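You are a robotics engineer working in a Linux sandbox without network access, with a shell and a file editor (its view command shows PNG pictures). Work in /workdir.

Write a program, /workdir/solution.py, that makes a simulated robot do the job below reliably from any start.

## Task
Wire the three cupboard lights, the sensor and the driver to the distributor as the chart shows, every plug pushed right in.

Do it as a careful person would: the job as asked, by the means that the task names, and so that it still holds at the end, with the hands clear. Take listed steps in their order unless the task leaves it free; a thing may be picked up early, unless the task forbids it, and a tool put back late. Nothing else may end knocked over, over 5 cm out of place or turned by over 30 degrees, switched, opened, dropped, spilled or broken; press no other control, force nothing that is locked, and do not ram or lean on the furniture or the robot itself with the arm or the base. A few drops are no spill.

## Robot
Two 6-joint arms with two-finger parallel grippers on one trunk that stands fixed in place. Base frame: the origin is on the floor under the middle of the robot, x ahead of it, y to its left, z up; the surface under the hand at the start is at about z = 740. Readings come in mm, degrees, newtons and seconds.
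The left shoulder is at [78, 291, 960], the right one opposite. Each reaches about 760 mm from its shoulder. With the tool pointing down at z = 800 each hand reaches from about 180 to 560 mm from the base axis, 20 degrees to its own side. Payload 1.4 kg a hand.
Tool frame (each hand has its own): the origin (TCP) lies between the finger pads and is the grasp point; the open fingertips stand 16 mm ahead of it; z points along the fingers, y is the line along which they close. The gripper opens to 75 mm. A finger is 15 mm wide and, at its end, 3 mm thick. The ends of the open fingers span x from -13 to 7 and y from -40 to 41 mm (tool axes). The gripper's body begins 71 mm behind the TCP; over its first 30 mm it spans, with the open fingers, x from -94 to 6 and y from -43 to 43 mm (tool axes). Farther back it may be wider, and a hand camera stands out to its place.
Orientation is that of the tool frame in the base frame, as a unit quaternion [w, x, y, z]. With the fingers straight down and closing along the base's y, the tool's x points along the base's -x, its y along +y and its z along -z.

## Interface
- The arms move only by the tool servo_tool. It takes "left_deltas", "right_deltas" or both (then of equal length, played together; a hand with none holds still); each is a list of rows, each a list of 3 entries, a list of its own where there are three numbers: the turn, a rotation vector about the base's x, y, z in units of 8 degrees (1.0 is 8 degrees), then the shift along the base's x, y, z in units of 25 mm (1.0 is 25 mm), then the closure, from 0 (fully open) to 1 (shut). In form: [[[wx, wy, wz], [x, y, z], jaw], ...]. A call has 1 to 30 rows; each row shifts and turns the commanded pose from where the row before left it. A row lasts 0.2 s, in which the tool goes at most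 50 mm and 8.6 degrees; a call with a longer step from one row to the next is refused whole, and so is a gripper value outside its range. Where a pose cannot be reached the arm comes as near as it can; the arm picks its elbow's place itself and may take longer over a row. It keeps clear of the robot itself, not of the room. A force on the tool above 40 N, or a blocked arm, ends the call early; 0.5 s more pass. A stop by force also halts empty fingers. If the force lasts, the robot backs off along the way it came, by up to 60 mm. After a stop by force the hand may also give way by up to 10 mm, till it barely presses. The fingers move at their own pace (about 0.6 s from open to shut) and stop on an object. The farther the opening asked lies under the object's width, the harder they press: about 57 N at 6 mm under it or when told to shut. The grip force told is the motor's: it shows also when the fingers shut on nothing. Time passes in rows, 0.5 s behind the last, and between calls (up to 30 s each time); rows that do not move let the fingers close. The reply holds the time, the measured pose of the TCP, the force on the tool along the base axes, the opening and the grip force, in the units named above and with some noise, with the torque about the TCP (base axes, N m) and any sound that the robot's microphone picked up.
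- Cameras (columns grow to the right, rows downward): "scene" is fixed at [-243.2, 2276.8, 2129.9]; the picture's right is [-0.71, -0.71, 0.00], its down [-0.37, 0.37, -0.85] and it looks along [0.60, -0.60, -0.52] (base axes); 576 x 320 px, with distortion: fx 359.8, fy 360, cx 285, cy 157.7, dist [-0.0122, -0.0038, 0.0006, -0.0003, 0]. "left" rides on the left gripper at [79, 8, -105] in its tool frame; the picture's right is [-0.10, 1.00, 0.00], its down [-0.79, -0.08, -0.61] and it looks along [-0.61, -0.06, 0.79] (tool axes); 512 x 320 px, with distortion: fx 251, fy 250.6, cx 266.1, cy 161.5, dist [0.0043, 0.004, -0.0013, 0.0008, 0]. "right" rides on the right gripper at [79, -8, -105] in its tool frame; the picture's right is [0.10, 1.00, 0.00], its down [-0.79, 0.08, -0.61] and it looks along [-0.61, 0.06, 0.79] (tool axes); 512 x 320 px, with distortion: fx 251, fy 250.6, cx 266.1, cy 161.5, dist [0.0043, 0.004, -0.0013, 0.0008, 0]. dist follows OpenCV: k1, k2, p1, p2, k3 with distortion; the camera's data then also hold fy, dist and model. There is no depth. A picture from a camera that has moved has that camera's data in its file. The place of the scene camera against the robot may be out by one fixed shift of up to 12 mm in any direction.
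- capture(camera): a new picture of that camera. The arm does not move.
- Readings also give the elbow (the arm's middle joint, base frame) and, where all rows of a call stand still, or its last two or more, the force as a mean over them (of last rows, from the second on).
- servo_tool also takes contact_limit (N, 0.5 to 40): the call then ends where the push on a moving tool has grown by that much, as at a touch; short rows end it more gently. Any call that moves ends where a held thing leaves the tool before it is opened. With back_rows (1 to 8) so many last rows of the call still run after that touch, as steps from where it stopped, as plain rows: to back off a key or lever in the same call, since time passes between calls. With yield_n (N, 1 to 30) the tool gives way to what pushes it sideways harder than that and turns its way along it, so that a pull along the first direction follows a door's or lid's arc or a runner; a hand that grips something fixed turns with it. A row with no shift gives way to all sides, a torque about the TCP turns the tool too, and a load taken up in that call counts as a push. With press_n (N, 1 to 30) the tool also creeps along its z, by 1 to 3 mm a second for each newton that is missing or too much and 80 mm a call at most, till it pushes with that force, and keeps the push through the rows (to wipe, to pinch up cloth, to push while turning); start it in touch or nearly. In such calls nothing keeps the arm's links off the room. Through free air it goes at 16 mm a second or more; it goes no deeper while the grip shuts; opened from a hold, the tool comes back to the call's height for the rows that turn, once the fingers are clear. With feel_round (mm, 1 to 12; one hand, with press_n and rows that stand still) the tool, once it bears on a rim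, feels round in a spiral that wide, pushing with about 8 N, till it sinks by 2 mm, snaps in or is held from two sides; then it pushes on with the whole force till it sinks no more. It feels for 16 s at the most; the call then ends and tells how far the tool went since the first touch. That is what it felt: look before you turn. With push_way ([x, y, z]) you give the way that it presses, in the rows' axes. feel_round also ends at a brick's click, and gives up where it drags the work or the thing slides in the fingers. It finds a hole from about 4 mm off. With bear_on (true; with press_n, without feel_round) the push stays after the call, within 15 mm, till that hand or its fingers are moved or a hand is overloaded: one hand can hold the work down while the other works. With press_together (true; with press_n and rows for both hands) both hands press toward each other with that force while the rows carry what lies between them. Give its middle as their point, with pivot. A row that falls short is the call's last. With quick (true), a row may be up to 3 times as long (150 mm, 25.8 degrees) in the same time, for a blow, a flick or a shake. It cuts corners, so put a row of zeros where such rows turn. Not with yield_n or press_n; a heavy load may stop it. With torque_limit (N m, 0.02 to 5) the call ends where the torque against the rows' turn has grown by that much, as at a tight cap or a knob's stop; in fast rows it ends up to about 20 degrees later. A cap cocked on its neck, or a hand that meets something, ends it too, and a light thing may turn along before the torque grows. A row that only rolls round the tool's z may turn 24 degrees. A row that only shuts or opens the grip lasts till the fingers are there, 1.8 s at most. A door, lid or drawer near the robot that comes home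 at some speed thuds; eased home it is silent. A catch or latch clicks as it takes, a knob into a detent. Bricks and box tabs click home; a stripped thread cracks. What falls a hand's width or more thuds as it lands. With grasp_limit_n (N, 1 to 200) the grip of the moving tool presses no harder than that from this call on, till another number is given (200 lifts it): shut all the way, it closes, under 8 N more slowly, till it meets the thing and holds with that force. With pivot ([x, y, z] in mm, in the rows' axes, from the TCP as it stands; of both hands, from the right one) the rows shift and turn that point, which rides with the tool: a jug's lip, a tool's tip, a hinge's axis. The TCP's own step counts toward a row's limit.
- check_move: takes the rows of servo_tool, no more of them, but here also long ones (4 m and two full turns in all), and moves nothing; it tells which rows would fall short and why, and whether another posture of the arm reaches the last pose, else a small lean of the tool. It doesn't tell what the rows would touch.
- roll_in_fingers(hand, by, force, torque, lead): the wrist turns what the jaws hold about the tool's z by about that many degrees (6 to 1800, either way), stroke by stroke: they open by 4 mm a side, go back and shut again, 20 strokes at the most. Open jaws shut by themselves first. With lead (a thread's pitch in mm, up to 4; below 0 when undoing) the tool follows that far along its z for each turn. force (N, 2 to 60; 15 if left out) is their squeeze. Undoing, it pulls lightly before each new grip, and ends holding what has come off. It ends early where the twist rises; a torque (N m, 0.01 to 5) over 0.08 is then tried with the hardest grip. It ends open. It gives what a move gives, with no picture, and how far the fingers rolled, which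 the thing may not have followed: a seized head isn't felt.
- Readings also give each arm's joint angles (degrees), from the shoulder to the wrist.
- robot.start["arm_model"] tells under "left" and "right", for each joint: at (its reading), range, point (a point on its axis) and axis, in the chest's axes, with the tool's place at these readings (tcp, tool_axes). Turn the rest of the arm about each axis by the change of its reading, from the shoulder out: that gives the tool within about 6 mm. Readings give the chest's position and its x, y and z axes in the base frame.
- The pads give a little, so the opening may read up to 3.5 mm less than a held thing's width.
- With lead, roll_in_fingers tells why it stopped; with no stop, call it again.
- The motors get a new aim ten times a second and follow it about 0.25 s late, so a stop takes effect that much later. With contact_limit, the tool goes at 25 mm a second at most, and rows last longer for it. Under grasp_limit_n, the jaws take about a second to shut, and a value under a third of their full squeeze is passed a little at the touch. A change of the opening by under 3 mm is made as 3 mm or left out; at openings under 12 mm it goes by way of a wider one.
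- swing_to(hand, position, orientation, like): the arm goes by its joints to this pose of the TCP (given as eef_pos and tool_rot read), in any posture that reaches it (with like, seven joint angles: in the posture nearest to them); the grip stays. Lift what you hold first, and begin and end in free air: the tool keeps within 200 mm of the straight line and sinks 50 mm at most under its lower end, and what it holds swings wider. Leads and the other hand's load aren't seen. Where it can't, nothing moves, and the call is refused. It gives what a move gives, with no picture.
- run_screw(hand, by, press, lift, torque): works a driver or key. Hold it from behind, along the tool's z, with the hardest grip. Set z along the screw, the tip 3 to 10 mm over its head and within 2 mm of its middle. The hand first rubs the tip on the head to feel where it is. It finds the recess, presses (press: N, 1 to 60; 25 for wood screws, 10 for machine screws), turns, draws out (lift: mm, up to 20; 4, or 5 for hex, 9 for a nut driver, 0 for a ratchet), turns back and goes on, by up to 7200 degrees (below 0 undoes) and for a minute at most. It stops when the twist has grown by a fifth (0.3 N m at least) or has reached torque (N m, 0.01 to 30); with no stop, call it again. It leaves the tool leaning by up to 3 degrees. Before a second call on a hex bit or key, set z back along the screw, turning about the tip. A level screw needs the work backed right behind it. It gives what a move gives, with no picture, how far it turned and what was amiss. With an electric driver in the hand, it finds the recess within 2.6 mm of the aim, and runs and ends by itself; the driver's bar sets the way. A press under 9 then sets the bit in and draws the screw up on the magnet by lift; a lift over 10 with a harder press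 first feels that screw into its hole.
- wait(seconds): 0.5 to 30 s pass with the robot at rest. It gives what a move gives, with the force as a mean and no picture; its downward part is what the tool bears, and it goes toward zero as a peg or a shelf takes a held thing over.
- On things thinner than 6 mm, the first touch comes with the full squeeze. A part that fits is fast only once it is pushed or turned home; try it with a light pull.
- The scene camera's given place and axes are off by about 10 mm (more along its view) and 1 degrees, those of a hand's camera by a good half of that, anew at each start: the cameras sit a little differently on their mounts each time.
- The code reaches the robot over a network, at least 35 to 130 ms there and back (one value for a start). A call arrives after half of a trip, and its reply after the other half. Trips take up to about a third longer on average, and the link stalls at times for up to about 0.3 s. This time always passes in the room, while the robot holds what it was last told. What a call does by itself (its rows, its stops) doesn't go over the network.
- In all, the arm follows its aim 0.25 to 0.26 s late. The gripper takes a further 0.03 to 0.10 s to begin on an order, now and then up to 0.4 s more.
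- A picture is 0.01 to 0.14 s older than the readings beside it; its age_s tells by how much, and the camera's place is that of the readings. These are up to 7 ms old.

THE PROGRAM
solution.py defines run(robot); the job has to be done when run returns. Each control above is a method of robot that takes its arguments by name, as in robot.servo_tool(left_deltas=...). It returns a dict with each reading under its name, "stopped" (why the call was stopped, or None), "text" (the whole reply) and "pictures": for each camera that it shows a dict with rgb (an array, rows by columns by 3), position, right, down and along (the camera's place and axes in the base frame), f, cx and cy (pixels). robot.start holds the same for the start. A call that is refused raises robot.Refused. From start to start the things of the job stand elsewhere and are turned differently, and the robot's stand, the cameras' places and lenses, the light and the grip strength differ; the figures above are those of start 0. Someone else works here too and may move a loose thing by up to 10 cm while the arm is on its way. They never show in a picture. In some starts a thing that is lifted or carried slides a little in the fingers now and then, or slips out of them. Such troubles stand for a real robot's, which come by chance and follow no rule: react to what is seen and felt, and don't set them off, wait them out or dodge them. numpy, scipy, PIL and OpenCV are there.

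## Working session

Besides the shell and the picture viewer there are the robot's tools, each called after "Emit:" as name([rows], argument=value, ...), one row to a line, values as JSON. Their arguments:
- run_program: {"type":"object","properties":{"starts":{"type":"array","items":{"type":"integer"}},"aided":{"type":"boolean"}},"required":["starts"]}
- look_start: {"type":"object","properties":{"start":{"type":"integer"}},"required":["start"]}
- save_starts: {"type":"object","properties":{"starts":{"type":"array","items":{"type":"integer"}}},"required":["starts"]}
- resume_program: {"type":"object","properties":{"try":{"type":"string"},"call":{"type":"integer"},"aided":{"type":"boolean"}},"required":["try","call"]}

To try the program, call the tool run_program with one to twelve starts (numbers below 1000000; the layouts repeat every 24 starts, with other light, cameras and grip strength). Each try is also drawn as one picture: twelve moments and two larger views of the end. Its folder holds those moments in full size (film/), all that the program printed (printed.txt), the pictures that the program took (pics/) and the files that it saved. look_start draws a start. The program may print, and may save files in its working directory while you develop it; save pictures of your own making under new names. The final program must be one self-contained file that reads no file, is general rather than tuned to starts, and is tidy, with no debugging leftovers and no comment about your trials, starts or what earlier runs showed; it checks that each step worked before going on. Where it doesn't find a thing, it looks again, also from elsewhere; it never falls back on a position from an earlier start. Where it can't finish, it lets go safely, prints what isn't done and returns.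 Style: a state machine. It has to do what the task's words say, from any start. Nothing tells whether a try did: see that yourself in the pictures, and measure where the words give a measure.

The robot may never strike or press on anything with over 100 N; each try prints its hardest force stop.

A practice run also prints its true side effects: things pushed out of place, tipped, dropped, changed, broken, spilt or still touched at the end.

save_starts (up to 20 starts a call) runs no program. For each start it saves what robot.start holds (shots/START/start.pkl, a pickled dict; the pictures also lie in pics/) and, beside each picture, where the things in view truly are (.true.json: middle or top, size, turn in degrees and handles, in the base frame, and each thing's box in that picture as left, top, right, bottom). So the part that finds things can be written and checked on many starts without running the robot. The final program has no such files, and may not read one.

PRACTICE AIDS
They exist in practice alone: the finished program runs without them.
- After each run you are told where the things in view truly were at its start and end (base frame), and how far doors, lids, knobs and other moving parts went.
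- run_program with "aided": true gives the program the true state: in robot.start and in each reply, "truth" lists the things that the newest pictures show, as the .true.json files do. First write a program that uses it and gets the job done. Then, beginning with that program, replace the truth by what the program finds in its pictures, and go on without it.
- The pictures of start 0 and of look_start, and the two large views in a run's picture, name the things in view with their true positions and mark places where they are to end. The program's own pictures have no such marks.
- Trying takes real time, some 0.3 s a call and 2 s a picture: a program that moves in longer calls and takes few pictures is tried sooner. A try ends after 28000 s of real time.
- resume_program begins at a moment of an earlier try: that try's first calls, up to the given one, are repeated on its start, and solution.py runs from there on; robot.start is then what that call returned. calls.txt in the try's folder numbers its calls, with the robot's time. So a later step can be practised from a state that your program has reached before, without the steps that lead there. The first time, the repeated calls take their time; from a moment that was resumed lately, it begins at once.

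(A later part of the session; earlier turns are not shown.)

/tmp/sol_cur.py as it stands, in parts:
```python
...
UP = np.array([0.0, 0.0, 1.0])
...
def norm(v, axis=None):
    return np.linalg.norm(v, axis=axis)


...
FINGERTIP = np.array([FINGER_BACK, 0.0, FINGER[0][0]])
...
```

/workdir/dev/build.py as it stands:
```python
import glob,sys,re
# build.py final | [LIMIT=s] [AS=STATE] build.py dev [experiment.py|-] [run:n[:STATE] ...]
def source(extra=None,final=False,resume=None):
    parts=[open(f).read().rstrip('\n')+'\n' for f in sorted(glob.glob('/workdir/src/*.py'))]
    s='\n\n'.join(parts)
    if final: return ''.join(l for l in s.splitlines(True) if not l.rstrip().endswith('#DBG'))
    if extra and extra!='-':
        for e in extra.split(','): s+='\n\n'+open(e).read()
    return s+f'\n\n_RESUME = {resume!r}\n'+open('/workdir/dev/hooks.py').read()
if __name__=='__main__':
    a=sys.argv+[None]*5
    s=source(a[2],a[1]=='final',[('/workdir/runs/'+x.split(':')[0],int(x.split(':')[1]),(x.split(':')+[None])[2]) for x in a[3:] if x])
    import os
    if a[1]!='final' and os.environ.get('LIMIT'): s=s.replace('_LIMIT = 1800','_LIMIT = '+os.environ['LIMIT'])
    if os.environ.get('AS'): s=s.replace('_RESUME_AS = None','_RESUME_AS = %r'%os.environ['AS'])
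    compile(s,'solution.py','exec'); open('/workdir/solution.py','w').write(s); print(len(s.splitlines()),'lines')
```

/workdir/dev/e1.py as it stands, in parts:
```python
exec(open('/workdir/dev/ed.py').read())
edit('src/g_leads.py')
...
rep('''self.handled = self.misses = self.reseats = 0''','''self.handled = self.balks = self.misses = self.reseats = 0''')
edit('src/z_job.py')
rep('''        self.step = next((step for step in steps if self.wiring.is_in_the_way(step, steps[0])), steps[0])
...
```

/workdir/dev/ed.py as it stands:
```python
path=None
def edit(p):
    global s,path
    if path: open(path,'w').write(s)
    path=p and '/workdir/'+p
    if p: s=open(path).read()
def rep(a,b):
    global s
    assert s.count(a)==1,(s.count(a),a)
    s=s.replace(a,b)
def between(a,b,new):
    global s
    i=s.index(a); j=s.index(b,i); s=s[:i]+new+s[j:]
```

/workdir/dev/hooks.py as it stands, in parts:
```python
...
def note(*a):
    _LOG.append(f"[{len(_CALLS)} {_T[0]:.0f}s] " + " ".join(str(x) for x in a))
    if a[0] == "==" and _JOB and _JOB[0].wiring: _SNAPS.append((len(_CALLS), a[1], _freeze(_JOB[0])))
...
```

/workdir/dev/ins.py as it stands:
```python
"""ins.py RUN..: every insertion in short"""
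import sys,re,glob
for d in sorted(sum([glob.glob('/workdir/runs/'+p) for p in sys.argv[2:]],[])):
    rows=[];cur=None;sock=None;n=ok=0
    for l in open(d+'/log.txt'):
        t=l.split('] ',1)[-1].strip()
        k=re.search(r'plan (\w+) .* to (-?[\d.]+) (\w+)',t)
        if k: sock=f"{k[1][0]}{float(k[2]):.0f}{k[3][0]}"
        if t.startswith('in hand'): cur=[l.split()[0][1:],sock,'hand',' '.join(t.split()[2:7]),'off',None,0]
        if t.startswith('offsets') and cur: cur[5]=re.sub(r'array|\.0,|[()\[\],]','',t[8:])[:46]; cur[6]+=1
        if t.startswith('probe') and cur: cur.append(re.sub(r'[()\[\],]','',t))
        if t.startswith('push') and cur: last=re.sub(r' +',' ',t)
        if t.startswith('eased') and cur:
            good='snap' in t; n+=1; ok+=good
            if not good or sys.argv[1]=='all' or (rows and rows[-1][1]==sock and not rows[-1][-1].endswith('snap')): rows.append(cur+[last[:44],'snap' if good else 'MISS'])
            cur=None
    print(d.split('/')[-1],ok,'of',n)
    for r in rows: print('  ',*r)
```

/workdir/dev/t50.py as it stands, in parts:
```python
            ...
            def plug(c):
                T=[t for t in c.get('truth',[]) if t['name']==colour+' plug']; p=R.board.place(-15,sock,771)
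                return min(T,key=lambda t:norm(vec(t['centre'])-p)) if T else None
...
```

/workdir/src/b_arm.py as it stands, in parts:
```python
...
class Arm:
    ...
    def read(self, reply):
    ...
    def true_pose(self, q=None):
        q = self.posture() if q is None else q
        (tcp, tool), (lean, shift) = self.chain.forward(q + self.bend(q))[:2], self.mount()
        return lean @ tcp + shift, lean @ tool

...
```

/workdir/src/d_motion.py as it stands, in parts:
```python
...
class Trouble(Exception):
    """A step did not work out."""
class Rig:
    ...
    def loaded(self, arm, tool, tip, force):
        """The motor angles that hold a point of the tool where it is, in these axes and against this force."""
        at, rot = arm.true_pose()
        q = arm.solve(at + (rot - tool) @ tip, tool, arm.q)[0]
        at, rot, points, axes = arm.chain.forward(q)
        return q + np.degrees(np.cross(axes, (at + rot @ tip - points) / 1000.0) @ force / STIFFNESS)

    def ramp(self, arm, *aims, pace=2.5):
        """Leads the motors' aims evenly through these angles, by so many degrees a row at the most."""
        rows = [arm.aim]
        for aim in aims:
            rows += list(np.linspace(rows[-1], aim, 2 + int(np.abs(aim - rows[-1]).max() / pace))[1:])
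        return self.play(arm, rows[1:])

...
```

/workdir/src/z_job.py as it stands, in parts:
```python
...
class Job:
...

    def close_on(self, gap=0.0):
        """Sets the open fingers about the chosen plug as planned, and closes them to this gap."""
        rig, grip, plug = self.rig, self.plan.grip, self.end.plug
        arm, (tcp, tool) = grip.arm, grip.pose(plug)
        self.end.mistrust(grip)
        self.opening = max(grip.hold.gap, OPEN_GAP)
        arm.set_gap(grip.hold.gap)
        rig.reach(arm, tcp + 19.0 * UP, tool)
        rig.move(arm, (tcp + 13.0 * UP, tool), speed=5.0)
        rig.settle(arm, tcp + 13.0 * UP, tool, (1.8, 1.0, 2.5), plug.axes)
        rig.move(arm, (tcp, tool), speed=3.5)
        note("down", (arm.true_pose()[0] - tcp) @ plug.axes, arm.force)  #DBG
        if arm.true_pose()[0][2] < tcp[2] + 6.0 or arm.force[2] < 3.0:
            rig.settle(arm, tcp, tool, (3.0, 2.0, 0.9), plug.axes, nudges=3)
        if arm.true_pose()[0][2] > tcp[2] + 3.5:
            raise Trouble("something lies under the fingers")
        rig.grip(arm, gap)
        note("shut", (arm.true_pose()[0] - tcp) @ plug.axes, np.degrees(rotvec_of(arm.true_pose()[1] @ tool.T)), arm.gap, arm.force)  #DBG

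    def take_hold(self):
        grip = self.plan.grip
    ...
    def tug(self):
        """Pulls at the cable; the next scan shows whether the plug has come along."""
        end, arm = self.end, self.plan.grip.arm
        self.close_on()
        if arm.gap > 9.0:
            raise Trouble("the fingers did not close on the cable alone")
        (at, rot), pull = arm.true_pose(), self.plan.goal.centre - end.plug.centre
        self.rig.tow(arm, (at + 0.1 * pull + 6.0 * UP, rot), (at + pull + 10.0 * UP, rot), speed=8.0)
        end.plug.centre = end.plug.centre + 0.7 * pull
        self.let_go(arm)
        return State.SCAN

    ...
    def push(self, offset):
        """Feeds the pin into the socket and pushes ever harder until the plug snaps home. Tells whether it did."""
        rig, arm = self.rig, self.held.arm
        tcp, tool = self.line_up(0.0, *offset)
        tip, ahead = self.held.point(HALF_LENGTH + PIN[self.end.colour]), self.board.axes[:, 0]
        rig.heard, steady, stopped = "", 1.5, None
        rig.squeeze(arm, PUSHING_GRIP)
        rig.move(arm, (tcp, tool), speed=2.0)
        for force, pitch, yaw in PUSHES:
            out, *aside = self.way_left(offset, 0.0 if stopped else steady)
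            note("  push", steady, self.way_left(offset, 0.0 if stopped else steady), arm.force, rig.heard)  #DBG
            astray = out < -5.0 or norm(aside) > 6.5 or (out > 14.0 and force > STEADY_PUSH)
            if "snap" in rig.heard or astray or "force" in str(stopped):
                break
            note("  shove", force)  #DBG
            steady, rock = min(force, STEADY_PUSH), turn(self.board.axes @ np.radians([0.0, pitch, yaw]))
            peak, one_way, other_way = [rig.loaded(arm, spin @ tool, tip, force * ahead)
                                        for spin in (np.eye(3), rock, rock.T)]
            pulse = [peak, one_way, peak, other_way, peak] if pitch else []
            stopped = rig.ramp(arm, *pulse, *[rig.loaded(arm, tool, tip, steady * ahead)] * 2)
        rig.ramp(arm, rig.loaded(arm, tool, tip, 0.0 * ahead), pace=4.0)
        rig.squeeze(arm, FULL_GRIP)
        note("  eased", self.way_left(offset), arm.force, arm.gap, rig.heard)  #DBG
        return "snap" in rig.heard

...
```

```bash
cd /workdir && cat dev/sq.sh; dev/sq.sh 041_start443 0 2000 | cut -c1-190 | head -120
```

```text
#!/bin/bash
# sq.sh RUN from to [pattern]: plans and states in short
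awk -v a=$2 -v b=$3 '{n=substr($1,2)+0} n>=a && n<=b' runs/$1/log.txt | grep "plan\|==\|halt\|TROUBLE\|eased\|OUT${4:+\|$4}" | sed 's/ z \[[^]]*\]//; s/ along / a/; s/ roll / r/; s/ goal None//; s/ cost / c/; s/  */ /g' | cut -c1-150 | tr '\n' ';' | sed 's/;\[[0-9]* [0-9]*s\] ==/ >/g' | tr ';' '\n'
[0 0s] == SURVEY > CHART > SCAN > CHOOSE
[87 129s] plan black [-70. -7.] -139 to 80.0 right c2.7 rev PICK a-3 r0.0 goal ([-56.0, 110.0], -59) > INSPECT
[91 141s] plan black [-69. -7.] -139 to 80.0 right c2.7 rev PICK a-3 r0.0 goal ([-56.0, 110.0], -59) > PICK > LAY > SCAN > CHOOSE
[115 190s] plan white [ -20. -114.] -134 to 48.0 right c11.2 rev PICK a-3 r0.0 goal ([-141.0, -151.0], -114) > INSPECT
[119 202s] plan white [ -20. -113.] -135 to 48.0 right c10.4 rev PICK a-3 r0.0 goal ([-128.0, -165.0], -100) > PICK > LAY > CHOOSE
[130 229s] plan white [-128. -166.] -100 to 48.0 right c0.4 PICK a-3 r0 > INSPECT
[133 238s] plan white [-129. -172.] -119 to 48.0 right c1.2 PICK a-3 r0 > PICK > GAUGE > INSERT
[162 293s] eased [ 0.07 0.43 -1.03] [-2.8 2. -0.5] 11.8 snap > SCAN > CHOOSE
[177 317s] plan white [ -89. -152.] -135 to -16.0 right c4.0 rev PICK a-3 r0.0 goal ([-117.0, -165.0], -100) > INSPECT
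[181 329s] plan white [ -89. -150.] -134 to -16.0 right c3.7 rev PICK a-3 r0.0 goal ([-117.0, -162.0], -99) > PICK > LAY > CHOOSE
[191 351s] plan white [-116. -162.] -98 to -16.0 right c0.4 PICK a-3 r0 > INSPECT
[194 359s] plan white [-115. -166.] -115 to -16.0 right c0.9 PICK a-3 r0 > PICK > GAUGE > INSERT
[224 410s] eased [-0.55 -0.39 -1.29] [-3. 1.3 -1.9] 11.8 snap > SCAN > CHOOSE
[239 433s] plan white [-143. 381.] 38 to -48.0 left c9.9 PICK a-3 r0.0 goal ([-205.0, 317.0], 18) > INSPECT
[242 443s] plan white [-145. 382.] 38 to -48.0 left c9.8 PICK a-3 r0.0 goal ([-206.0, 318.0], 18) > PICK > LAY > CHOOSE
[258 480s] plan white [-205. 316.] 18 to -48.0 right c1.0 PICK a-3 r0 > INSPECT
[262 491s] plan white [-202. 319.] 16 to -48.0 right c1.0 PICK a-3 r0 > PICK > GAUGE > INSERT
[294 557s] eased [ 3.13 0.9 -1.16] [ 0.7 0. -3.1] 11.8 snap > SCAN > CHOOSE
[309 580s] plan red [-130. -260.] 103 to -80.0 right c4.7 rev PICK a-3 r0.0 goal ([-46.0, -110.0], 53) > INSPECT
[313 593s] plan red [-128. -261.] 101 to -80.0 right c4.5 PICK a-3 r0.0 goal ([-56.0, -110.0], -39) > PICK > LAY > SCAN > CHOOSE
[336 645s] plan white [-174. -159.] -78 to -223.0 right c0.5 PICK a-3 r0 > INSPECT
[340 656s] plan white [-174. -158.] -79 to -223.0 right c0.5 PICK a-3 r0 > PICK > GAUGE > INSERT
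[363 697s] eased [ 0.37 -1.12 -1.38] [-3.2 1.9 -0.3] 12.2 snap > SCAN > CHOOSE
[378 720s] plan black [-57. 352.] 4 to 139.0 right c6.9 TUG a-141 r0.0 goal ([-57.0, 212.0], 4) > TUG > SCAN > CHOOSE
[404 776s] plan black [-92. 226.] 23 to 139.0 right c1.4 PICK a-3 r0.0 goal ([-46.0, 139.0], -42) > INSPECT
[408 788s] plan black [-91. 226.] 26 to 139.0 right c1.4 PICK a-3 r0.0 goal ([-46.0, 139.0], -39) > PICK > LAY > SCAN > CHOOSE
[434 836s] plan white [-36. 239.] 26 to 297.0 right c7.6 PICK a-3 r0.0 goal ([-76.0, 279.0], 26) > INSPECT
[438 850s] plan white [-37. 239.] 24 to 297.0 right c7.6 PICK a-3 r0.0 goal ([-77.0, 279.0], 24) > PICK > LAY > SCAN > CHOOSE
[465 900s] plan white [-28. 275.] 58 to 213.0 right c8.7 PICK a-3 r0.0 goal ([-69.0, 218.0], 38) > INSPECT
[469 913s] plan white [-28. 276.] 54 to 213.0 right c8.3 PICK a-3 r0.0 goal ([-68.0, 216.0], 54) > PICK > LAY > CHOOSE
[483 941s] plan white [-67. 217.] 54 to 213.0 right c1.9 PICK a-3 r12 > INSPECT
[486 944s] plan white [-70. 218.] 76 to 213.0 right c6.2 PICK a-3 r0.0 goal ([-130.0, 218.0], 76) > PICK > LAY > CHOOSE
[497 970s] plan white [-128. 218.] 76 to 213.0 right c1.9 PICK a-3 r12 > INSPECT
[500 974s] plan white [-129. 216.] 83 to 213.0 right c2.0 PICK a-3 r12 > PICK > GAUGE > INSERT
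[527 1022s] eased [-0.52 -0.11 -1.27] [-6.1 0.1 1.1] 11.8 snap > SCAN > CHOOSE
[542 1047s] plan white [-75. 277.] 23 to 297.0 right c4.6 PICK a-3 r24 > INSPECT
[546 1060s] plan white [-74. 278.] 24 to 297.0 right c4.6 PICK a-3 r24 > PICK > GAUGE > INSERT
[574 1109s] eased [-0.99 0.36 -2.89] [-4.3 -0.8 -0.1] 11.8 snap > SCAN > CHOOSE
[589 1134s] plan black [-43. 36.] -27 to 80.0 right c5.6 TUG a-47 r0.0 goal ([-103.0, 71.0], -27) > TUG > SCAN > CHOOSE
[616 1186s] plan black [-93. 34.] -38 to 80.0 right c0.9 PICK a-3 r0 > INSPECT
[620 1197s] plan black [-93. 34.] -41 to 80.0 right c0.9 PICK a-3 r0 > PICK > GAUGE > INSERT
[648 1241s] eased [ 14.47 -4.64 -14.15] [0.8 2.6 1.3] 11.8  > GAUGE > INSERT
[671 1282s] eased [ 12.05 2.62 -10.1 ] [-1.4 2.5 0.2] 11.8 
[672 1284s] TROUBLE INSERT the plug does not go home > RECOVER
[674 1290s] halt 4 10 [1.8 1.6 0.7] > SCAN > CHOOSE
[693 1322s] plan black [-110. 77.] -79 to 80.0 right c0.4 PICK a-3 r0 > INSPECT
[697 1333s] plan black [-111. 79.] -75 to 80.0 right c0.4 PICK a-3 r0 > PICK > GAUGE > INSERT
[729 1402s] eased [-0.58 -0.06 -3.71] [-3.1 0.3 -0.4] 12.2  > VERIFY > RESEAT
[760 1463s] eased [1.37 0.54 1.73] [ 0.8 1.1 -1. ] 12.2 snap > SCAN > CHOOSE
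[776 1488s] plan black [-29. 184.] -66 to 139.0 right c5.5 PICK a-3 r0.0 goal ([-69.0, 144.0], -66) > INSPECT
[780 1500s] plan black [-28. 186.] -68 to 139.0 right c5.4 PICK a-3 r0.0 goal ([-108.0, 146.0], -68) > PICK
[786 1510s] TROUBLE PICK something lies under the fingers > RECOVER > SCAN > CHOOSE
[804 1538s] plan black [-29. 186.] -66 to 139.0 right c8.3 rev PICK a-7 r0.0 goal ([-69.0, 146.0], -66) > INSPECT
[808 1553s] plan black [-29. 187.] -67 to 139.0 right c8.0 rev PICK a-7 r0.0 goal ([-109.0, 147.0], -67) > PICK > LAY > CHOOSE
[822 1581s] plan black [-113. 148.] -66 to 139.0 right c0.4 PICK a-3 r0 > INSPECT
[826 1592s] plan black [-107. 158.] -53 to 139.0 right c0.4 PICK a-3 r0 > PICK
[831 1601s] TROUBLE PICK something lies under the fingers > RECOVER > SCAN > CHOOSE
[847 1626s] plan black [-109. 160.] -52 to 139.0 right c3.5 PICK a-7 r0 > INSPECT
[851 1637s] plan black [-109. 161.] -48 to 139.0 right c3.5 PICK a-7 r0 > PICK > GAUGE
[861 1656s] halt 4 9 [-5.4 -2.2 -1.2] > INSERT
[883 1689s] eased [ 10.96 -9.21 -12.33] [-1.2 1.8 -0.5] 11.8  > GAUGE > INSERT
[908 1728s] eased [ 10.31 -5.75 -13.94] [ 0.4 1.7 -0.3] 11.8 
[910 1732s] TROUBLE INSERT the plug does not go home > RECOVER > SCAN > CHOOSE
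[933 1776s] plan black [-83. 109.] -60 to 139.0 right c0.3 PICK a-3 r0 > INSPECT
[936 1781s] plan black [-84. 109.] -60 to 139.0 right c0.4 PICK a-3 r0 > PICK
[942 1791s] TROUBLE PICK something lies under the fingers > RECOVER > SCAN > CHOOSE
[960 1818s] plan black [-83. 110.] -63 to 139.0 right c3.5 PICK a-7 r0 > INSPECT
[964 1830s] plan black [-84. 111.] -64 to 139.0 right c3.5 PICK a-7 r0 > PICK > GAUGE > INSERT
[995 1880s] eased [-0.54 -0.26 -2.34] [-1.1 -1.2 0.9] 11.8 snap > SCAN > CHOOSE
[1016 1918s] plan red [ -73. -115.] -36 to -80.0 right c0.3 PICK a-3 r0 > INSPECT
[1019 1922s] plan red [ -72. -114.] -38 to -80.0 right c0.3 PICK a-3 r0 > PICK > GAUGE > INSERT
[1047 1972s] eased [-1.77 -0.23 -1.9 ] [-3.8 1.5 0.6] 11.8 snap > VERIFY > FINISH
```

```bash
cd /workdir && ls runs/041_start443 runs/041_start443/film | head -40; cat runs/041_start443/printed.txt; grep -n "in socket" runs/041_start443/log.txt | tail -14; awk '{n=substr($1,2)+0} n>=697 && n<=762' runs/041_start443/log.txt | grep -v settle | cut -c1-170
```

```text
runs/041_start443:
calls.pkl
calls.txt
film
film.png
log.txt
pics
printed.txt
snaps.pkl
solution.py
views.pkl

runs/041_start443/film:
00_0s.png
01_53s.png
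02_108s.png
03_173s.png
04_278s.png
05_433s.png
06_729s.png
07_907s.png
08_1118s.png
09_1376s.png
10_1699s.png
11_2000s.png
Could not plug it in: the plug does not go home.
Could not pick up the plug: something lies under the fingers.
Could not pick up the plug: something lies under the fingers.
Could not plug it in: the plug does not go home.
Could not pick up the plug: something lies under the fingers.
Done: all nine plugs are in.
541:[738 1415s] in socket black 80.0 4.5 0.86
682:[933 1776s] in socket white 213.0 -10.0 0.73
741:[1016 1918s] in socket black 80.0 -3.5 0.78
779:[1052 1980s] in socket white 213.0 -10.0 0.73
780:[1054 1982s] in socket black 139.0 -10.0 0.85
781:[1056 1984s] in socket black 80.0 -5.5 0.79
782:[1059 1987s] in socket white 48.0 -2.0 0.82
783:[1062 1990s] in socket white -16.0 1.0 0.97
784:[1065 1992s] in socket white -48.0 0.5 0.97
785:[1068 1995s] in socket red -80.0 0.0 0.98
786:[1071 1998s] in socket white -223.0 0.0 0.96
[697 1333s] inspect [(array([-1.15,  1.26,  0.  ]), 4.0, 1.7, 1.1)]
[697 1333s] plan black [-111.   79.] -75 to 80.0 right cost 0.4 z [ 0.44  0.   -0.9 ]  PICK along -3 roll 0 goal None
[697 1333s] == PICK
[701 1340s] down [1.35 1.11 0.17] [2.8 0.6 0.2]
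[702 1342s] shut [ 0.08  1.65 -0.77] [ 0.09 -0.52 -0.24] 12.2 [0.5 0.3 2.8]
[703 1344s] == GAUGE
[707 1350s] in hand 0.0 0.0 0.0 1.38 12.2 | -9.495225269680299 0.0 12.945505952405233 -0.8984068619604747 0.0 0.4391641041596324 0.0 1.0 0.0 -0.4391641041596324 0.0 -0.89
[707 1350s] == INSERT
[709 1354s] offsets [(80.0, array([0. , 1.9])), (16.0, array([-0.2,  2.3]))]
[716 1364s] probe [0.0, 1.5] (0.0, 0)
[718 1368s]   push 1.5 [11.55  0.43 -2.27] [-5.4  0.7  0.1] 
[718 1368s]   shove 4
[719 1369s]   push 4 [10.27  0.08 -2.44] [ 0.8  3.2 -0.3] 
[719 1369s]   shove 7
[720 1370s]   push 7 [ 9.62 -0.26 -2.02] [-3.6  4.6 -1.5] 
[720 1370s]   shove 10
[721 1373s]   push 10 [ 5.81 -1.05 -1.62] [-10.8   5.9  -1.5] 
[721 1373s]   shove 13
[722 1376s]   push 10.0 [ 4.43 -1.06 -2.02] [-11.4   6.2  -1.2] 
[722 1376s]   shove 16
[723 1381s]   push 10.0 [ 3.07 -0.91 -2.43] [-9.7  6.6 -0.5] 
[723 1381s]   shove 16
[724 1384s]   push 10.0 [ 2.28 -1.01 -3.13] [-8.8  7.7 -0.6] 
[724 1384s]   shove 19
[725 1389s]   push 10.0 [ 1.51 -0.74 -3.4 ] [-6.5  7.2 -1.3] 
[725 1389s]   shove 22
[726 1394s]   push 10.0 [ 0.49 -0.65 -3.06] [-8.7  7.6  0. ] 
[726 1394s]   shove 25
[729 1402s]   eased [-0.58 -0.06 -3.71] [-3.1  0.3 -0.4] 12.2 
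[730 1404s]   pull 0.0 [-2.25  1.29 -0.32] [ 7.4 -2.7 -4. ]
[731 1405s]   pull 5.0 [-4.85  0.28 -0.59] [ 2.9 -5.5 -1.3]
[732 1407s]   pull 9.0 [-6.79  0.96 -0.81] [ 9.9 -6.8 -2.1]
[733 1408s]   pull 13.0 [-9.21  1.6  -1.51] [ 13.5 -10.3  -0.1]
[736 1414s] == VERIFY
[738 1415s] in socket black 80.0 4.5 0.86
[738 1415s] == RESEAT
[745 1425s] down [1.22 1.42 3.16] [-2.3 -1.2  1. ]
[747 1428s] shut [ 0.04  0.38 -1.43] [0.02 0.11 0.34] 12.2 [-4.2 -0.7  1. ]
[749 1430s]   push 1.5 [4.88 0.48 0.17] [-4.8  0.1 -0.2] 
[749 1430s]   shove 4
[750 1431s]   push 4 [ 5.18  0.13 -0.02] [-1.7  2.4 -1. ] 
[750 1431s]   shove 7
[751 1432s]   push 7 [ 4.8  -0.29  0.32] [-6.6  4.   1. ] 
[751 1432s]   shove 10
[752 1435s]   push 10 [ 4.55 -0.69  0.82] [-11.6   7.1  -0.9] 
[752 1435s]   shove 13
[753 1438s]   push 10.0 [ 4.04 -0.74  1.04] [-7.8  7.6 -1.1] 
[753 1438s]   shove 16
[754 1443s]   push 10.0 [ 3.65 -0.76  1.33] [-6.3  7.1 -0.7] 
[754 1443s]   shove 16
[755 1446s]   push 10.0 [ 3.25 -0.61  1.09] [-8.4  7.8 -1.2] 
[755 1446s]   shove 19
[756 1451s]   push 10.0 [ 2.71 -0.88  0.94] [-11.8   7.2  -0.8] 
[756 1451s]   shove 22
[757 1456s]   push 10.0 [ 1.55 -0.85  1.84] [-8.3  7.4 -1.1] 
[757 1456s]   shove 25
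[760 1463s]   eased [1.37 0.54 1.73] [ 0.8  1.1 -1. ] 12.2 snap
[762 1467s] == SCAN
```

```bash
cd /workdir && cp -r src old/src041 && python3 dev/ins.py bad '041_*' | cut -c1-200; awk '{n=substr($1,2)+0} n>=600' runs/041_start252/log.txt | grep "  push\|eased\|probe" | cut -c1-120 | tail -50
```

```text
041_start252 9 of 16
   605 r-80r hand 0.0 0.0 -0.5 2.15 12.1 off 16  0.2 -0.1 -80 0.  0.1 1 probe 0.0 1.2 0.0 0 push 10 [ 5.65 -6.52 0.61] [-14.2 -1.7 1. ] MISS
   627 r-80r hand 0.0 0.0 -0.5 2.17 12.1 off 16 -0.2  0.9 -80 0.1 0.6 1 probe 0.0 3.8 0.0 0 push 10 [ 5.86 -7.14 -2.28] [-13.8 -2.3 0.1] MISS
   686 r-80r hand 0.0 0.0 -0.5 2.22 12.1 off 16 0.2 0.3 -80 -0.1  0.2 1 probe 0.0 1.5 0.0 0 push 10 [ 5.15 -6.65 0.3 ] [-14.1 -2.5 1. ] MISS
   713 r-80r hand 0.0 -0.35 0.0 2.1 12.1 off 16 -0.6  0.5 -80 -0.5  0.3 1 probe 2.2 2.5 0.0 0 push 10 [ 4.26 -8.37 -0.27] [-14.9 -2.6 1.7] MISS
   769 r-80r hand 0.0 0.0 0.5 2.21 12.1 off 16 -0.4  0.4 -80 -0.4  0.2 1 probe -2.2 2.5 0.0 0 push 4 [ 9.83 -4.8 -7.07] [-2.1 1.6 0.6] MISS
   791 r-80r hand 0.0 0.0 0.5 2.17 12.1 off 16 -0.5  0.3 -80 -0.5  0.2 1 probe 0.0 1.5 6.0 0 push 10.0 [ 4.35 -6.53 1.24] [-13.6 -0.2 2.9 MISS
   850 r-80r hand 0.0 0.0 2.0 2.11 12.1 off 16 0.1 0.3 -80 0.  0.2 1 probe 0.0 1.5 -6.0 0 push 10 [ 5.22 -6.67 -0.65] [-14.4 -1.7 0.2] MISS
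   872 r-80r hand 0.0 0.0 2.0 2.08 12.1 off 16 -0.6  0.6 -80 -0.5  0.3 1 probe 0.0 -2.0 0.0 0 push 10.0 [-0.37 -5.96 2.29] [-13.3 -0.4 0.6 snap
041_start253 9 of 9
041_start254 9 of 9
041_start255 9 of 10
   239 w-48l hand 0.0 0.0 -3.0 1.2 12.1 off 16 0.8 0.1 -48 0.6 0.1 1 probe 0.0 1.2 0.0 0 push 4 [10.39 3.62 -9.61] [-1. -2.5 0.4] MISS
   256 w-48l hand 0.0 0.0 -3.0 1.21 12.1 off 16 0.5 0.5 -48 0.5 0.5 1 probe 0.0 3.8 0.0 0 push 10 [ 0.93 3.06 -2.33] [-15.3 5. -2.6] s snap
041_start371 9 of 15
   361 w-223r hand 11.0 0.31 -2.5 1.1 12.0 off -223 -0.6  1.6 1 probe 0.0 1.2 0.0 0 push 4 [13.54 -0.01 -6.6 ] [-2.4 3.2 1.2] MISS
   377 w-223r hand 11.0 0.31 -2.5 1.18 12.0 off -223 -0.2  1.3 1 probe 0.0 3.8 0.0 0 push 10.0 [20.45 -1.08 -0.16] [-1.7 -0.3 1.4 MISS
   436 w-223r hand 8.0 0.13 -2.0 1.22 12.2 off -223 0.4 1.1 1 probe 0.0 1.5 0.0 0 push 4 [12.82 0.41 -6.9 ] [-2.1 0.5 0.6] MISS
   453 w-223r hand 10.0 0.25 -2.0 1.2 12.0 off -223 -0.1  1.5 1 probe 2.2 2.5 0.0 0 push 10 [13.55 2.67 -8.39] [-10.6 10.8 0.1] MISS
   501 w-223r hand 0.0 0.0 0.5 0.8 12.0 off -223 -0.1  1.4 1 probe -2.2 2.5 0.0 0 push 10 [ 0.8 3.17 -1.05] [-9.7 9.6 -1.8] sn snap
   840 b139r hand 0.0 0.35 7.0 1.38 12.2 off 139 1.1 2.3 1 probe 0.0 1.2 0.0 0 push 10.0 [10.35 0.13 -0.87] [-10.1 7.5 0.5] MISS
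   866 b139r hand -1.0 0.66 6.0 1.38 12.0 off 139 0.8 2.3 1 probe 0.0 3.8 0.0 0 push 4 [11.56 0.36 -7.35] [0.9 4.3 1. ] MISS
   917 b139r hand 0.0 0.35 3.5 1.37 12.2 off 139 0.8 2.  1 probe 0.0 1.5 0.0 0 push 10.0 [-3.07 -2.61 -1.42] [-7.9 6.1 -0.3 snap
041_start395 9 of 9
041_start419 9 of 12
   642 w297r hand 1.0 0.12 -1.5 1.11 11.9 off 297 -0.7  0.2 1 probe 0.0 1.2 0.0 36 push 10.0 [7.05 1.94 0.47] [-10.1 7.4 1. ] MISS
   670 w297r hand 1.0 0.12 -3.0 1.08 11.9 off 297 -0.4  0.5 1 probe 0.0 3.8 0.0 36 push 10.0 [ 7.09 6.72 -6.37] [-10.4 7. 1.1] MISS
   745 w297r hand 0.0 0.0 2.5 0.5 11.9 off  1 probe 0.0 1.5 0.0 36 push 10.0 [-4.28 -2.6 -0.05] [-7.8 7.3 -0.6] snap
   918 b139r hand 0.0 0.35 1.5 1.66 11.9 off 139 0.2 1.4 1 probe 0.0 1.2 0.0 0 push 10.0 [13.45 2.09 -3.79] [-10. 9.8 1.4] MISS
   943 b139r hand 0.0 0.35 1.5 1.59 11.9 off 139 -0.2  1.3 1 probe 0.0 3.8 0.0 0 push 10.0 [-0.21 -0.72 -2.73] [-12.8 6.5 -1. snap
041_start443 8 of 13
   633 b80r hand 1.0 0.12 -2.5 1.12 12.2 off 80 -0.4  2.1 16 -0.5  2.2 1 probe 0.0 1.2 0.0 0 push 1.5 [16.4 -3.42 -9.26] [-5.5 1. 1.3] MISS
   654 b80r hand 1.0 0.12 1.5 1.24 11.8 off 80 3.  0.6 16 -0.5  2.  1 probe 0.0 3.8 0.0 0 push 10.0 [11.9 2.6 -6.48] [-10.4 9.8 1.6] MISS
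   707 b80r hand 0.0 0.0 0.0 1.38 12.2 off 80 0.  1.9 16 -0.2  2.3 1 probe 0.0 1.5 0.0 0 push 10.0 [ 0.49 -0.65 -3.06] [-8.7 7.6 0. ] MISS
   865 b139r hand 0.0 0.0 2.0 0.96 11.8 off  2 probe 0.0 1.2 0.0 0 push 1.5 [12.5 -8.81 -3.54] [-3.7 2.1 1. ] MISS
   889 b139r hand 0.0 0.0 2.0 1.0 11.8 off  2 probe 0.0 3.8 0.0 0 push 4 [ 12.64 -4.57 -11.36] [2.1 5.2 0.4] MISS
   977 b139r hand 0.0 0.0 1.5 1.41 11.8 off 139 0.1 2.  1 probe 0.0 1.5 0.0 0 push 10.0 [-0.63 -1.41 -1.3 ] [-11.1 5.8 -1. snap
[612 999s] probe [0.0, 1.2] (0.0, 0)
[614 1002s]   push 1.5 [ 9.34 -0.77 -1.2 ] [-4.8 -2.2  2.5] 
[615 1004s]   push 4 [ 7.54 -2.4  -0.61] [-4.2  0.1  3.4] 
[616 1005s]   push 7 [ 7.43 -4.42 -0.  ] [-8.4 -0.4  1.1] 
[617 1008s]   push 10 [ 5.65 -6.52  0.61] [-14.2  -1.7   1. ] 
[619 1010s]   eased [ 5.73 -1.3  -1.12] [-3.5 -0.8  2.1] 12.1 
[639 1039s] probe [0.0, 3.8] (0.0, 0)
[641 1042s]   push 1.5 [ 9.39 -1.52 -3.83] [-3.9 -2.5  0.1] 
[642 1043s]   push 4 [ 7.83 -2.63 -3.54] [-2.9  2.   1.6] 
[643 1044s]   push 7 [ 7.67 -4.58 -2.97] [-8.6 -2.1 -0.6] 
[644 1048s]   push 10 [ 5.86 -7.14 -2.28] [-13.8  -2.3   0.1] 
[646 1050s]   eased [ 5.71 -1.78 -4.39] [-2.7 -0.2 -1.1] 12.1 
[698 1129s] probe [0.0, 1.5] (0.0, 0)
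[700 1132s]   push 1.5 [ 9.13 -0.56 -1.23] [-4.9 -2.2  1.9] 
[701 1134s]   push 4 [ 7.15 -2.24 -0.87] [-2.6  1.   3.5] 
[702 1135s]   push 7 [ 6.59 -4.24  0.05] [-7.  -0.4  2.5] 
[703 1138s]   push 10 [ 5.15 -6.65  0.3 ] [-14.1  -2.5   1. ] 
[705 1140s]   eased [ 5.14 -1.25 -1.13] [-3.5  0.2  1.8] 12.1 
[725 1168s] probe [2.2, 2.5] (0.0, 0)
[727 1172s]   push 1.5 [ 7.9  -2.93 -1.85] [-4.9 -3.6  2.1] 
[728 1173s]   push 4 [ 6.2  -4.03 -1.33] [-2.8  1.1  4.4] 
[729 1174s]   push 7 [ 5.29 -6.19 -0.66] [-6.   0.7  4. ] 
[730 1177s]   push 10 [ 4.26 -8.37 -0.27] [-14.9  -2.6   1.7] 
[732 1179s]   eased [ 4.27 -3.44 -2.32] [-4.8 -0.5  1.4] 12.1 
[781 1251s] probe [-2.2, 2.5] (0.0, 0)
[783 1255s]   push 1.5 [10.45 -2.62 -3.44] [-3.6 -2.4  0.3] 
[784 1256s]   push 4 [ 9.83 -4.8  -7.07] [-2.1  1.6  0.6] 
[786 1258s]   eased [ 9.8  -3.51 -8.88] [0.  0.4 0. ] 12.1 
[802 1282s] probe [0.0, 1.5] (6.0, 0)
[804 1286s]   push 1.5 [ 9.33 -0.75 -0.77] [-5.6 -2.7  2. ] 
[805 1287s]   push 4 [ 7.56 -1.84 -0.12] [-2.8  0.5  4. ] 
[806 1288s]   push 7 [ 7.03 -4.08  0.68] [-7.8 -0.6  2.3] 
[807 1291s]   push 10 [ 5.69 -6.16  1.31] [-14.1  -2.1   1.1] 
[808 1295s]   push 10.0 [ 4.35 -6.53  1.24] [-13.6  -0.2   2.9] 
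[810 1297s]   eased [ 4.2  -1.39 -0.88] [-3.9  1.   3.1] 12.1 
[857 1365s] probe [0.0, 1.5] (-6.0, 0)
[859 1369s]   push 1.5 [ 8.49 -0.77 -2.  ] [-4.4 -2.3  0.7] 
[860 1370s]   push 4 [ 5.87 -2.16 -1.39] [-2.1  0.5  2.6] 
[861 1372s]   push 7 [ 5.99 -4.52 -1.19] [-10.9  -1.7   0.8] 
[862 1374s]   push 10 [ 5.22 -6.67 -0.65] [-14.4  -1.7   0.2] 
[864 1377s]   eased [ 5.3  -0.88 -1.76] [-2.4  0.7 -1.1] 12.1 
[881 1402s] probe [0.0, -2.0] (0.0, 0)
[883 1405s]   push 1.5 [ 7.9  -0.39  0.23] [-5.8 -2.7  1.9] 
[884 1407s]   push 4 [ 6.39 -1.88  0.83] [-4.3  0.   3. ] 
[885 1408s]   push 7 [ 5.87 -3.68  1.47] [-8.3  0.9  1.6] 
[886 1411s]   push 10 [ 4.32 -5.94  2.07] [-14.4  -1.5   0.8] 
[887 1415s]   push 10.0 [ 3.41 -6.12  2.13] [-13.5  -0.6   1.4] 
[888 1419s]   push 10.0 [-0.37 -5.96  2.29] [-13.3  -0.4   0.6] snap
[890 1421s]   eased [-0.55 -0.95  0.19] [-4.4  0.5  2.6] 12.1 snap
```

```bash
cd /workdir && python3 - <<'E'
exec(open('/workdir/dev/ed.py').read())
edit('src/z_job.py')
rep("astray = out < -5.0 or norm(aside) > 6.5 or","astray = out < -5.0 or norm(aside) > max(steady, 6.5) or")
rep('''    def close_on(self, gap=0.0):
        """Sets the open fingers about the chosen plug as planned, and closes them to this gap."""''','''    def close_on(self, gap=0.0, bearing=0.0):
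        """Sets the open fingers down as planned and closes them to this gap, bearing on the table by so many N."""''')
rep('''            raise Trouble("something lies under the fingers")
''','''            raise Trouble("something lies under the fingers")
        if bearing:
            rig.ramp(arm, rig.loaded(arm, tool, FINGERTIP, -bearing * UP))
            note("bear", (arm.true_pose()[0] - tcp) @ plug.axes, arm.force)  #DBG
''')
rep('''        self.close_on()
        if arm.gap > 9.0:''','''        self.close_on(bearing=4.0)
        if arm.gap > 9.0:''')
edit(None)
E
for r in 041_start253:120 033_start229:120 033_start232:210 033_start237:84 033_start239:154; do grep "^\[${r#*:} " runs/${r%:*}/log.txt | cut -c1-200 | tail -2; done
LIMIT=60 python3 dev/build.py dev - 041_start253:120:TUG 033_start229:120:TUG 033_start232:210:TUG 033_start237:84:TUG 033_start239:154:TUG
```

```text
[120 177s] plan white [ -26. -226.] -92 to 48.0 left cost 8.3 z [ 0.42  0.19 -0.89]  TUG along -184 roll 0.0 goal ([-96.0, -104.0], -92)
[120 177s] == TUG
[120 177s] plan white [ -27. -226.] -93 to 48.0 right cost 8.4 z [-0.43  0.17 -0.89] rev TUG along -136 roll 0.0 goal ([-98.0, -105.0], -93)
[120 177s] == TUG
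[210 333s] plan white [ -20. -184.] -59 to -16.0 left cost 6.0 z [ 0.47 -0.18 -0.87]  TUG along -88 roll 0.0 goal ([-89.0, -62.0], -59)
[210 333s] == TUG
[84 121s] plan black [ -17. -151.] -86 to 80.0 left cost 6.6 z [ 0.67  0.06 -0.74]  TUG along -55 roll 0.0 goal ([-88.0, -30.0], -86)
[84 121s] == TUG
[154 241s] plan white [ -16. -124.] -86 to 48.0 left cost 6.6 z [ 0.48  0.14 -0.87]  TUG along -160 roll 0.0 goal ([-86.0, -3.0], -86)
[154 241s] == TUG
2470 lines
```

Emit:
resume_program(try="041_start253", call=120)

```text
start 253: the program ran to its end; ended at 238 s after 33 calls; force stops 0; side effects: none; picture: runs/042_start253/film.png
truly, at the start (base frame, mm): white lead middle [280.0, 129.0, 742.0]; white plug middle [286.0, 365.0, 746.0], turned -85.0 degrees; white plug middle [276.0, -107.0, 746.0], turned 78.0 degrees; white lead middle [396.0, 188.0, 742.0]; white plug middle [455.0, 417.0, 746.0], turned -125.0 degrees; white plug middle [339.0, -41.0, 746.0], turned 48.0 degrees; white lead middle [464.0, 39.0, 742.0]; white plug middle [467.0, 275.0, 746.0], turned -109.0 degrees; white plug middle [457.0, -197.0, 746.0], turned 70.0 degrees; black lead middle [448.0, 130.0, 743.0]; black plug middle [445.0, 283.0, 746.0], turned -114.0 degrees; black plug middle [454.0, -24.0, 746.0], turned 108.0 degrees; red lead middle [417.0, -201.0, 747.0]; red plug middle [324.0, -241.0, 746.0], turned 15.0 degrees
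truly, at the end (base frame, mm): white lead middle [280.0, 129.0, 742.0]; white lead middle [396.0, 188.0, 742.0]; white plug middle [455.0, 417.0, 746.0], turned -57.0 degrees; white plug middle [339.0, -41.0, 746.0], turned 45.0 degrees; white lead middle [461.0, 39.0, 742.0]; white plug middle [467.0, 275.0, 746.0], turned -136.0 degrees; black lead middle [361.0, 220.0, 743.0]; black plug middle [446.0, 323.0, 746.0], turned -161.0 degrees; black plug middle [416.0, 132.0, 747.0], turned 174.0 degrees; red lead middle [417.0, -201.0, 747.0]; manifold leaflet middle [709.0, -160.0, 873.0], turned 90.0 degrees; wiring chart middle [708.0, 300.0, 872.0], turned -92.0 degrees
dev time limit
```

Emit:
resume_program(try="033_start229", call=120)

```text
start 229: the program ran to its end; ended at 237 s after 37 calls; force stops 0; side effects: none; picture: runs/043_start229/film.png
truly, at the start (base frame, mm): white lead middle [280.0, 129.0, 742.0]; white plug middle [286.0, 365.0, 746.0], turned -85.0 degrees; white plug middle [276.0, -107.0, 746.0], turned 78.0 degrees; white lead middle [396.0, 188.0, 742.0]; white plug middle [455.0, 417.0, 746.0], turned -125.0 degrees; white plug middle [339.0, -41.0, 746.0], turned 48.0 degrees; white lead middle [464.0, 39.0, 742.0]; white plug middle [467.0, 276.0, 746.0], turned -109.0 degrees; white plug middle [457.0, -197.0, 746.0], turned 70.0 degrees; black lead middle [448.0, 130.0, 743.0]; black plug middle [445.0, 283.0, 746.0], turned -114.0 degrees; black plug middle [454.0, -23.0, 746.0], turned 108.0 degrees; red lead middle [418.0, -200.0, 747.0]; red plug middle [324.0, -241.0, 746.0], turned 15.0 degrees
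truly, at the end (base frame, mm): white lead middle [280.0, 129.0, 742.0]; white plug middle [276.0, -107.0, 746.0], turned 78.0 degrees; white plug middle [339.0, -41.0, 746.0], turned 45.0 degrees; white lead middle [434.0, 147.0, 742.0]; white plug middle [419.0, -79.0, 746.0], turned 68.0 degrees; red lead middle [416.0, -194.0, 747.0]; red plug middle [323.0, -240.0, 746.0], turned 46.0 degrees; blue rag middle [38.0, -629.0, 843.0], its own corners [[143.0, -509.0, 843.0], [-75.0, -523.0, 844.0], [-62.0, -742.0, 843.0], [155.0, -729.0, 844.0]], 100% lying open; manifold leaflet middle [709.0, -160.0, 873.0], turned 90.0 degrees
dev time limit
```

Emit:
resume_program(try="033_start232", call=210)

```text
start 232: the program ran to its end; ended at 393 s after 34 calls; force stops 0; side effects: none; picture: runs/044_start232/film.png
truly, at the start (base frame, mm): white lead middle [282.0, 125.0, 742.0]; white plug middle [270.0, 360.0, 746.0], turned -81.0 degrees; white plug middle [296.0, -111.0, 746.0], turned 83.0 degrees; white lead middle [472.0, 194.0, 742.0]; white plug middle [476.0, 431.0, 746.0], turned -100.0 degrees; white plug middle [468.0, -42.0, 746.0], turned 65.0 degrees; white lead middle [419.0, 74.0, 742.0]; white plug middle [373.0, 303.0, 746.0], turned -84.0 degrees; white plug middle [466.0, -156.0, 746.0], turned 79.0 degrees; black lead middle [395.0, 162.0, 744.0]; black plug middle [412.0, 314.0, 746.0], turned -48.0 degrees; black plug middle [376.0, 10.0, 746.0], turned 45.0 degrees; red lead middle [431.0, -188.0, 747.0]; red plug middle [348.0, -200.0, 746.0], turned 67.0 degrees
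truly, at the end (base frame, mm): white lead middle [282.0, 125.0, 742.0]; white plug middle [296.0, -111.0, 746.0], turned 83.0 degrees; white lead middle [406.0, 245.0, 749.0]; white plug middle [468.0, 76.0, 772.0], turned 177.0 degrees; white lead middle [392.0, 126.0, 742.0]; white plug middle [356.0, 331.0, 746.0], turned 111.0 degrees; white plug middle [377.0, -68.0, 746.0], turned 134.0 degrees; black lead middle [378.0, 246.0, 746.0]; black plug middle [424.0, 370.0, 747.0], turned -137.0 degrees; black plug middle [456.0, 142.0, 747.0], turned 158.0 degrees; red lead middle [431.0, -185.0, 747.0]; red plug middle [347.0, -199.0, 746.0], turned 66.0 degrees; manifold leaflet middle [709.0, -160.0, 873.0], turned 90.0 degrees
dev time limit
```

Emit:
resume_program(try="033_start237", call=84)

```text
start 237: the program ran to its end; ended at 183 s after 31 calls; force stops 0; side effects: none; picture: runs/045_start237/film.png
truly, at the start (base frame, mm): white lead middle [279.0, 136.0, 742.0]; white plug middle [301.0, 371.0, 746.0], turned -89.0 degrees; white plug middle [258.0, -99.0, 746.0], turned 74.0 degrees; white lead middle [319.0, 99.0, 742.0]; white plug middle [334.0, 335.0, 746.0], turned -102.0 degrees; white plug middle [305.0, -136.0, 746.0], turned 67.0 degrees; white lead middle [380.0, 45.0, 742.0]; white plug middle [381.0, 281.0, 746.0], turned -111.0 degrees; white plug middle [378.0, -192.0, 746.0], turned 72.0 degrees; black lead middle [442.0, 25.0, 743.0]; black plug middle [414.0, 176.0, 746.0], turned -102.0 degrees; black plug middle [467.0, -126.0, 746.0], turned 111.0 degrees; red lead middle [429.0, -204.0, 747.0]; red plug middle [344.0, -252.0, 746.0], turned 27.0 degrees
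truly, at the end (base frame, mm): white lead middle [279.0, 136.0, 742.0]; white lead middle [319.0, 99.0, 742.0]; white plug middle [305.0, -136.0, 746.0], turned 67.0 degrees; white lead middle [380.0, 45.0, 742.0]; white plug middle [381.0, 281.0, 746.0], turned -113.0 degrees; white plug middle [378.0, -192.0, 746.0], turned 70.0 degrees; black lead middle [388.0, 149.0, 743.0]; black plug middle [404.0, 301.0, 746.0], turned -111.0 degrees; black plug middle [399.0, -3.0, 746.0], turned 103.0 degrees; red lead middle [429.0, -204.0, 747.0]; red plug middle [344.0, -252.0, 746.0], turned 27.0 degrees; blue rag middle [38.0, -629.0, 843.0], its own corners [[142.0, -509.0, 843.0], [-75.0, -523.0, 844.0], [-63.0, -742.0, 843.0], [155.0, -729.0, 844.0]], 100% lying open; manifold leaflet middle [709.0, -160.0, 873.0], turned 90.0 degrees
dev time limit
```

Emit:
resume_program(try="033_start239", call=154)

```text
start 239: the program ran to its end; ended at 301 s after 33 calls; force stops 0; side effects: none; picture: runs/046_start239/film.png
truly, at the start (base frame, mm): white lead middle [311.0, 148.0, 742.0]; white plug middle [314.0, 384.0, 746.0], turned -85.0 degrees; white plug middle [310.0, -88.0, 746.0], turned 79.0 degrees; white lead middle [449.0, 140.0, 742.0]; white plug middle [432.0, 376.0, 746.0], turned -95.0 degrees; white plug middle [466.0, -96.0, 746.0], turned 70.0 degrees; white lead middle [421.0, 58.0, 742.0]; white plug middle [389.0, 292.0, 746.0], turned -104.0 degrees; white plug middle [452.0, -176.0, 746.0], turned 89.0 degrees; black lead middle [430.0, 98.0, 744.0]; black plug middle [429.0, 251.0, 746.0], turned 176.0 degrees; black plug middle [403.0, -52.0, 746.0], turned 83.0 degrees; red lead middle [399.0, -190.0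, 747.0]; red plug middle [290.0, -220.0, 746.0], turned 119.0 degrees; manifold leaflet middle [709.0, -160.0, 873.0], turned 90.0 degrees
truly, at the end (base frame, mm): white lead middle [425.0, 252.0, 742.0]; white plug middle [425.0, 32.0, 746.0], turned 175.0 degrees; white lead middle [395.0, 62.0, 742.0]; white plug middle [386.0, 291.0, 746.0], turned 13.0 degrees; white plug middle [450.0, -166.0, 746.0], turned 92.0 degrees; black lead middle [347.0, 202.0, 745.0]; black plug middle [422.0, 311.0, 748.0], turned -129.0 degrees; black plug middle [378.0, 191.0, 747.0], turned -157.0 degrees; red lead middle [399.0, -190.0, 747.0]; red plug middle [290.0, -220.0, 746.0], turned 119.0 degrees; blue rag middle [38.0, -629.0, 843.0], its own corners [[143.0, -509.0, 843.0], [-75.0, -523.0, 844.0], [-62.0, -742.0, 843.0], [155.0, -729.0, 844.0]], 100% lying open; manifold leaflet middle [709.0, -160.0, 873.0], turned 90.0 degrees; wiring chart middle [721.0, 306.0, 872.0], turned -95.0 degrees
dev time limit
```

```bash
cd /workdir && for r in 042_start253 043_start229 044_start232 045_start237 046_start239; do grep "bear\| shut\| down\|scan white\|scan black" runs/$r/log.txt | cut -c1-200 | head -5; echo; done
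```

```text
[125 189s] down [-0.38  0.98  1.06] [ 2.6 -1.5  0.3]
[127 191s] bear [-3.1  -0.37 -0.61] [ 0.  -0.2  3.8]
[128 192s] shut [-2.87 -1.49 -0.6 ] [ 0.25  0.84 -0.06] 0.0 [-2.1  1.1  5.7]
[148 225s] scan white 6 [([-197.0, 339.0], 88, 2.0, 1.2), ([-27.0, 391.0], 75, 1.9, 1.3), ([-15.0, 249.0], 88, 1.8, 0.9), ([-206.0, -135.0], -93, 1.7, 1.5), ([-143.0, -69.0], -105, 1.7, 1.3), ([-26.0,
[148 225s] scan black 2 [([-39.0, 295.0], 32, 1.3, 1.2), ([-69.0, 106.0], -6, 1.2, 1.4)]

[125 187s] down [0.54 0.34 1.78] [ 0.1 -0.7  2.8]
[129 190s] bear [ 0.25 -0.19  1.73] [1.7 0.5 4.1]
[130 192s] shut [ 2.37 -1.52  0.53] [0.15 0.46 0.09] 0.0 [-1.   0.1  4.7]
[150 224s] scan white 6 [([-197.0, 339.0], 88, 2.0, 1.4), ([-27.0, 391.0], 76, 1.9, 1.1), ([-207.0, -135.0], -93, 1.8, 1.5), ([-64.0, -108.0], -67, 1.7, 1.5), ([-144.0, -68.0], -105, 1.7, 1.4), ([-8.0
[150 224s] scan black 2 [([-67.0, 103.0], -5, 1.3, 1.3), ([-39.0, 294.0], 33, 1.3, 0.8)]

[216 346s] down [-0.4   0.31  1.22] [-0.2  1.   1.5]
[219 349s] bear [-1.64  0.7  -0.7 ] [-0.8 -0.3  3. ]
[220 351s] shut [-2.57  0.58 -0.34] [ 0.63  0.25 -0.08] 0.0 [-3.   1.7  4. ]
[240 384s] scan white 5 [([-212.0, 334.0], 94, 2.1, 1.5), ([-105.0, -96.0], -68, 2.0, 1.5), ([-186.0, -139.0], -86, 1.9, 1.5), ([-126.0, 304.0], 97, 1.9, 0.6), ([-3.0, 431.0], 75, 1.8, 1.1)]
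[240 384s] scan black 2 [([-60.0, 342.0], 44, 1.6, 1.1), ([-28.0, 116.0], -25, 1.1, 1.0)]

[91 136s] down [0.06 1.03 0.65] [0.4 0.8 0.4]
[92 137s] bear [-1.78  2.14 -0.54] [-2.2  1.1  3.9]
[93 138s] shut [-2.13  4.11 -0.57] [ 0.32 -0.37  0.42] 0.3 [-2.2  0.4  3.1]
[113 172s] scan white 6 [([-224.0, -127.0], -97, 2.0, 1.5), ([-104.0, -220.0], -90, 1.9, 1.2), ([-181.0, 345.0], 84, 1.9, 1.4), ([-101.0, 254.0], 88, 1.9, 1.3), ([-178.0, -164.0], -96, 1.9, 1.7), ([-1
[113 172s] scan black 2 [([-84.0, -29.0], -79, 1.6, 1.4), ([-80.0, 273.0], 78, 1.5, 1.4)]

[160 254s] down [ 0.29 -0.42  1.15] [-0.8 -0.2  1.9]
[164 258s] bear [ 0.55 -1.05  0.87] [ 0.6 -1.8  3.1]
[165 259s] shut [-1.01  1.62  1.08] [ 0.42 -0.56 -0.04] 0.0 [-0.9  0.6  4.8]
[185 292s] scan white 6 [([-96.0, 264.0], 75, 2.0, 1.1), ([-169.0, 359.0], 90, 1.9, 1.2), ([-58.0, 443.0], 122, 1.9, 1.2), ([-173.0, -116.0], -93, 1.9, 1.5), ([-57.0, 4.0], -62, 1.7, 1.4), ([-32.0, -1
[185 292s] scan black 2 [([-106.0, 162.0], 66, 1.5, 1.4), ([-62.0, 283.0], 52, 1.4, 1.2)]
```

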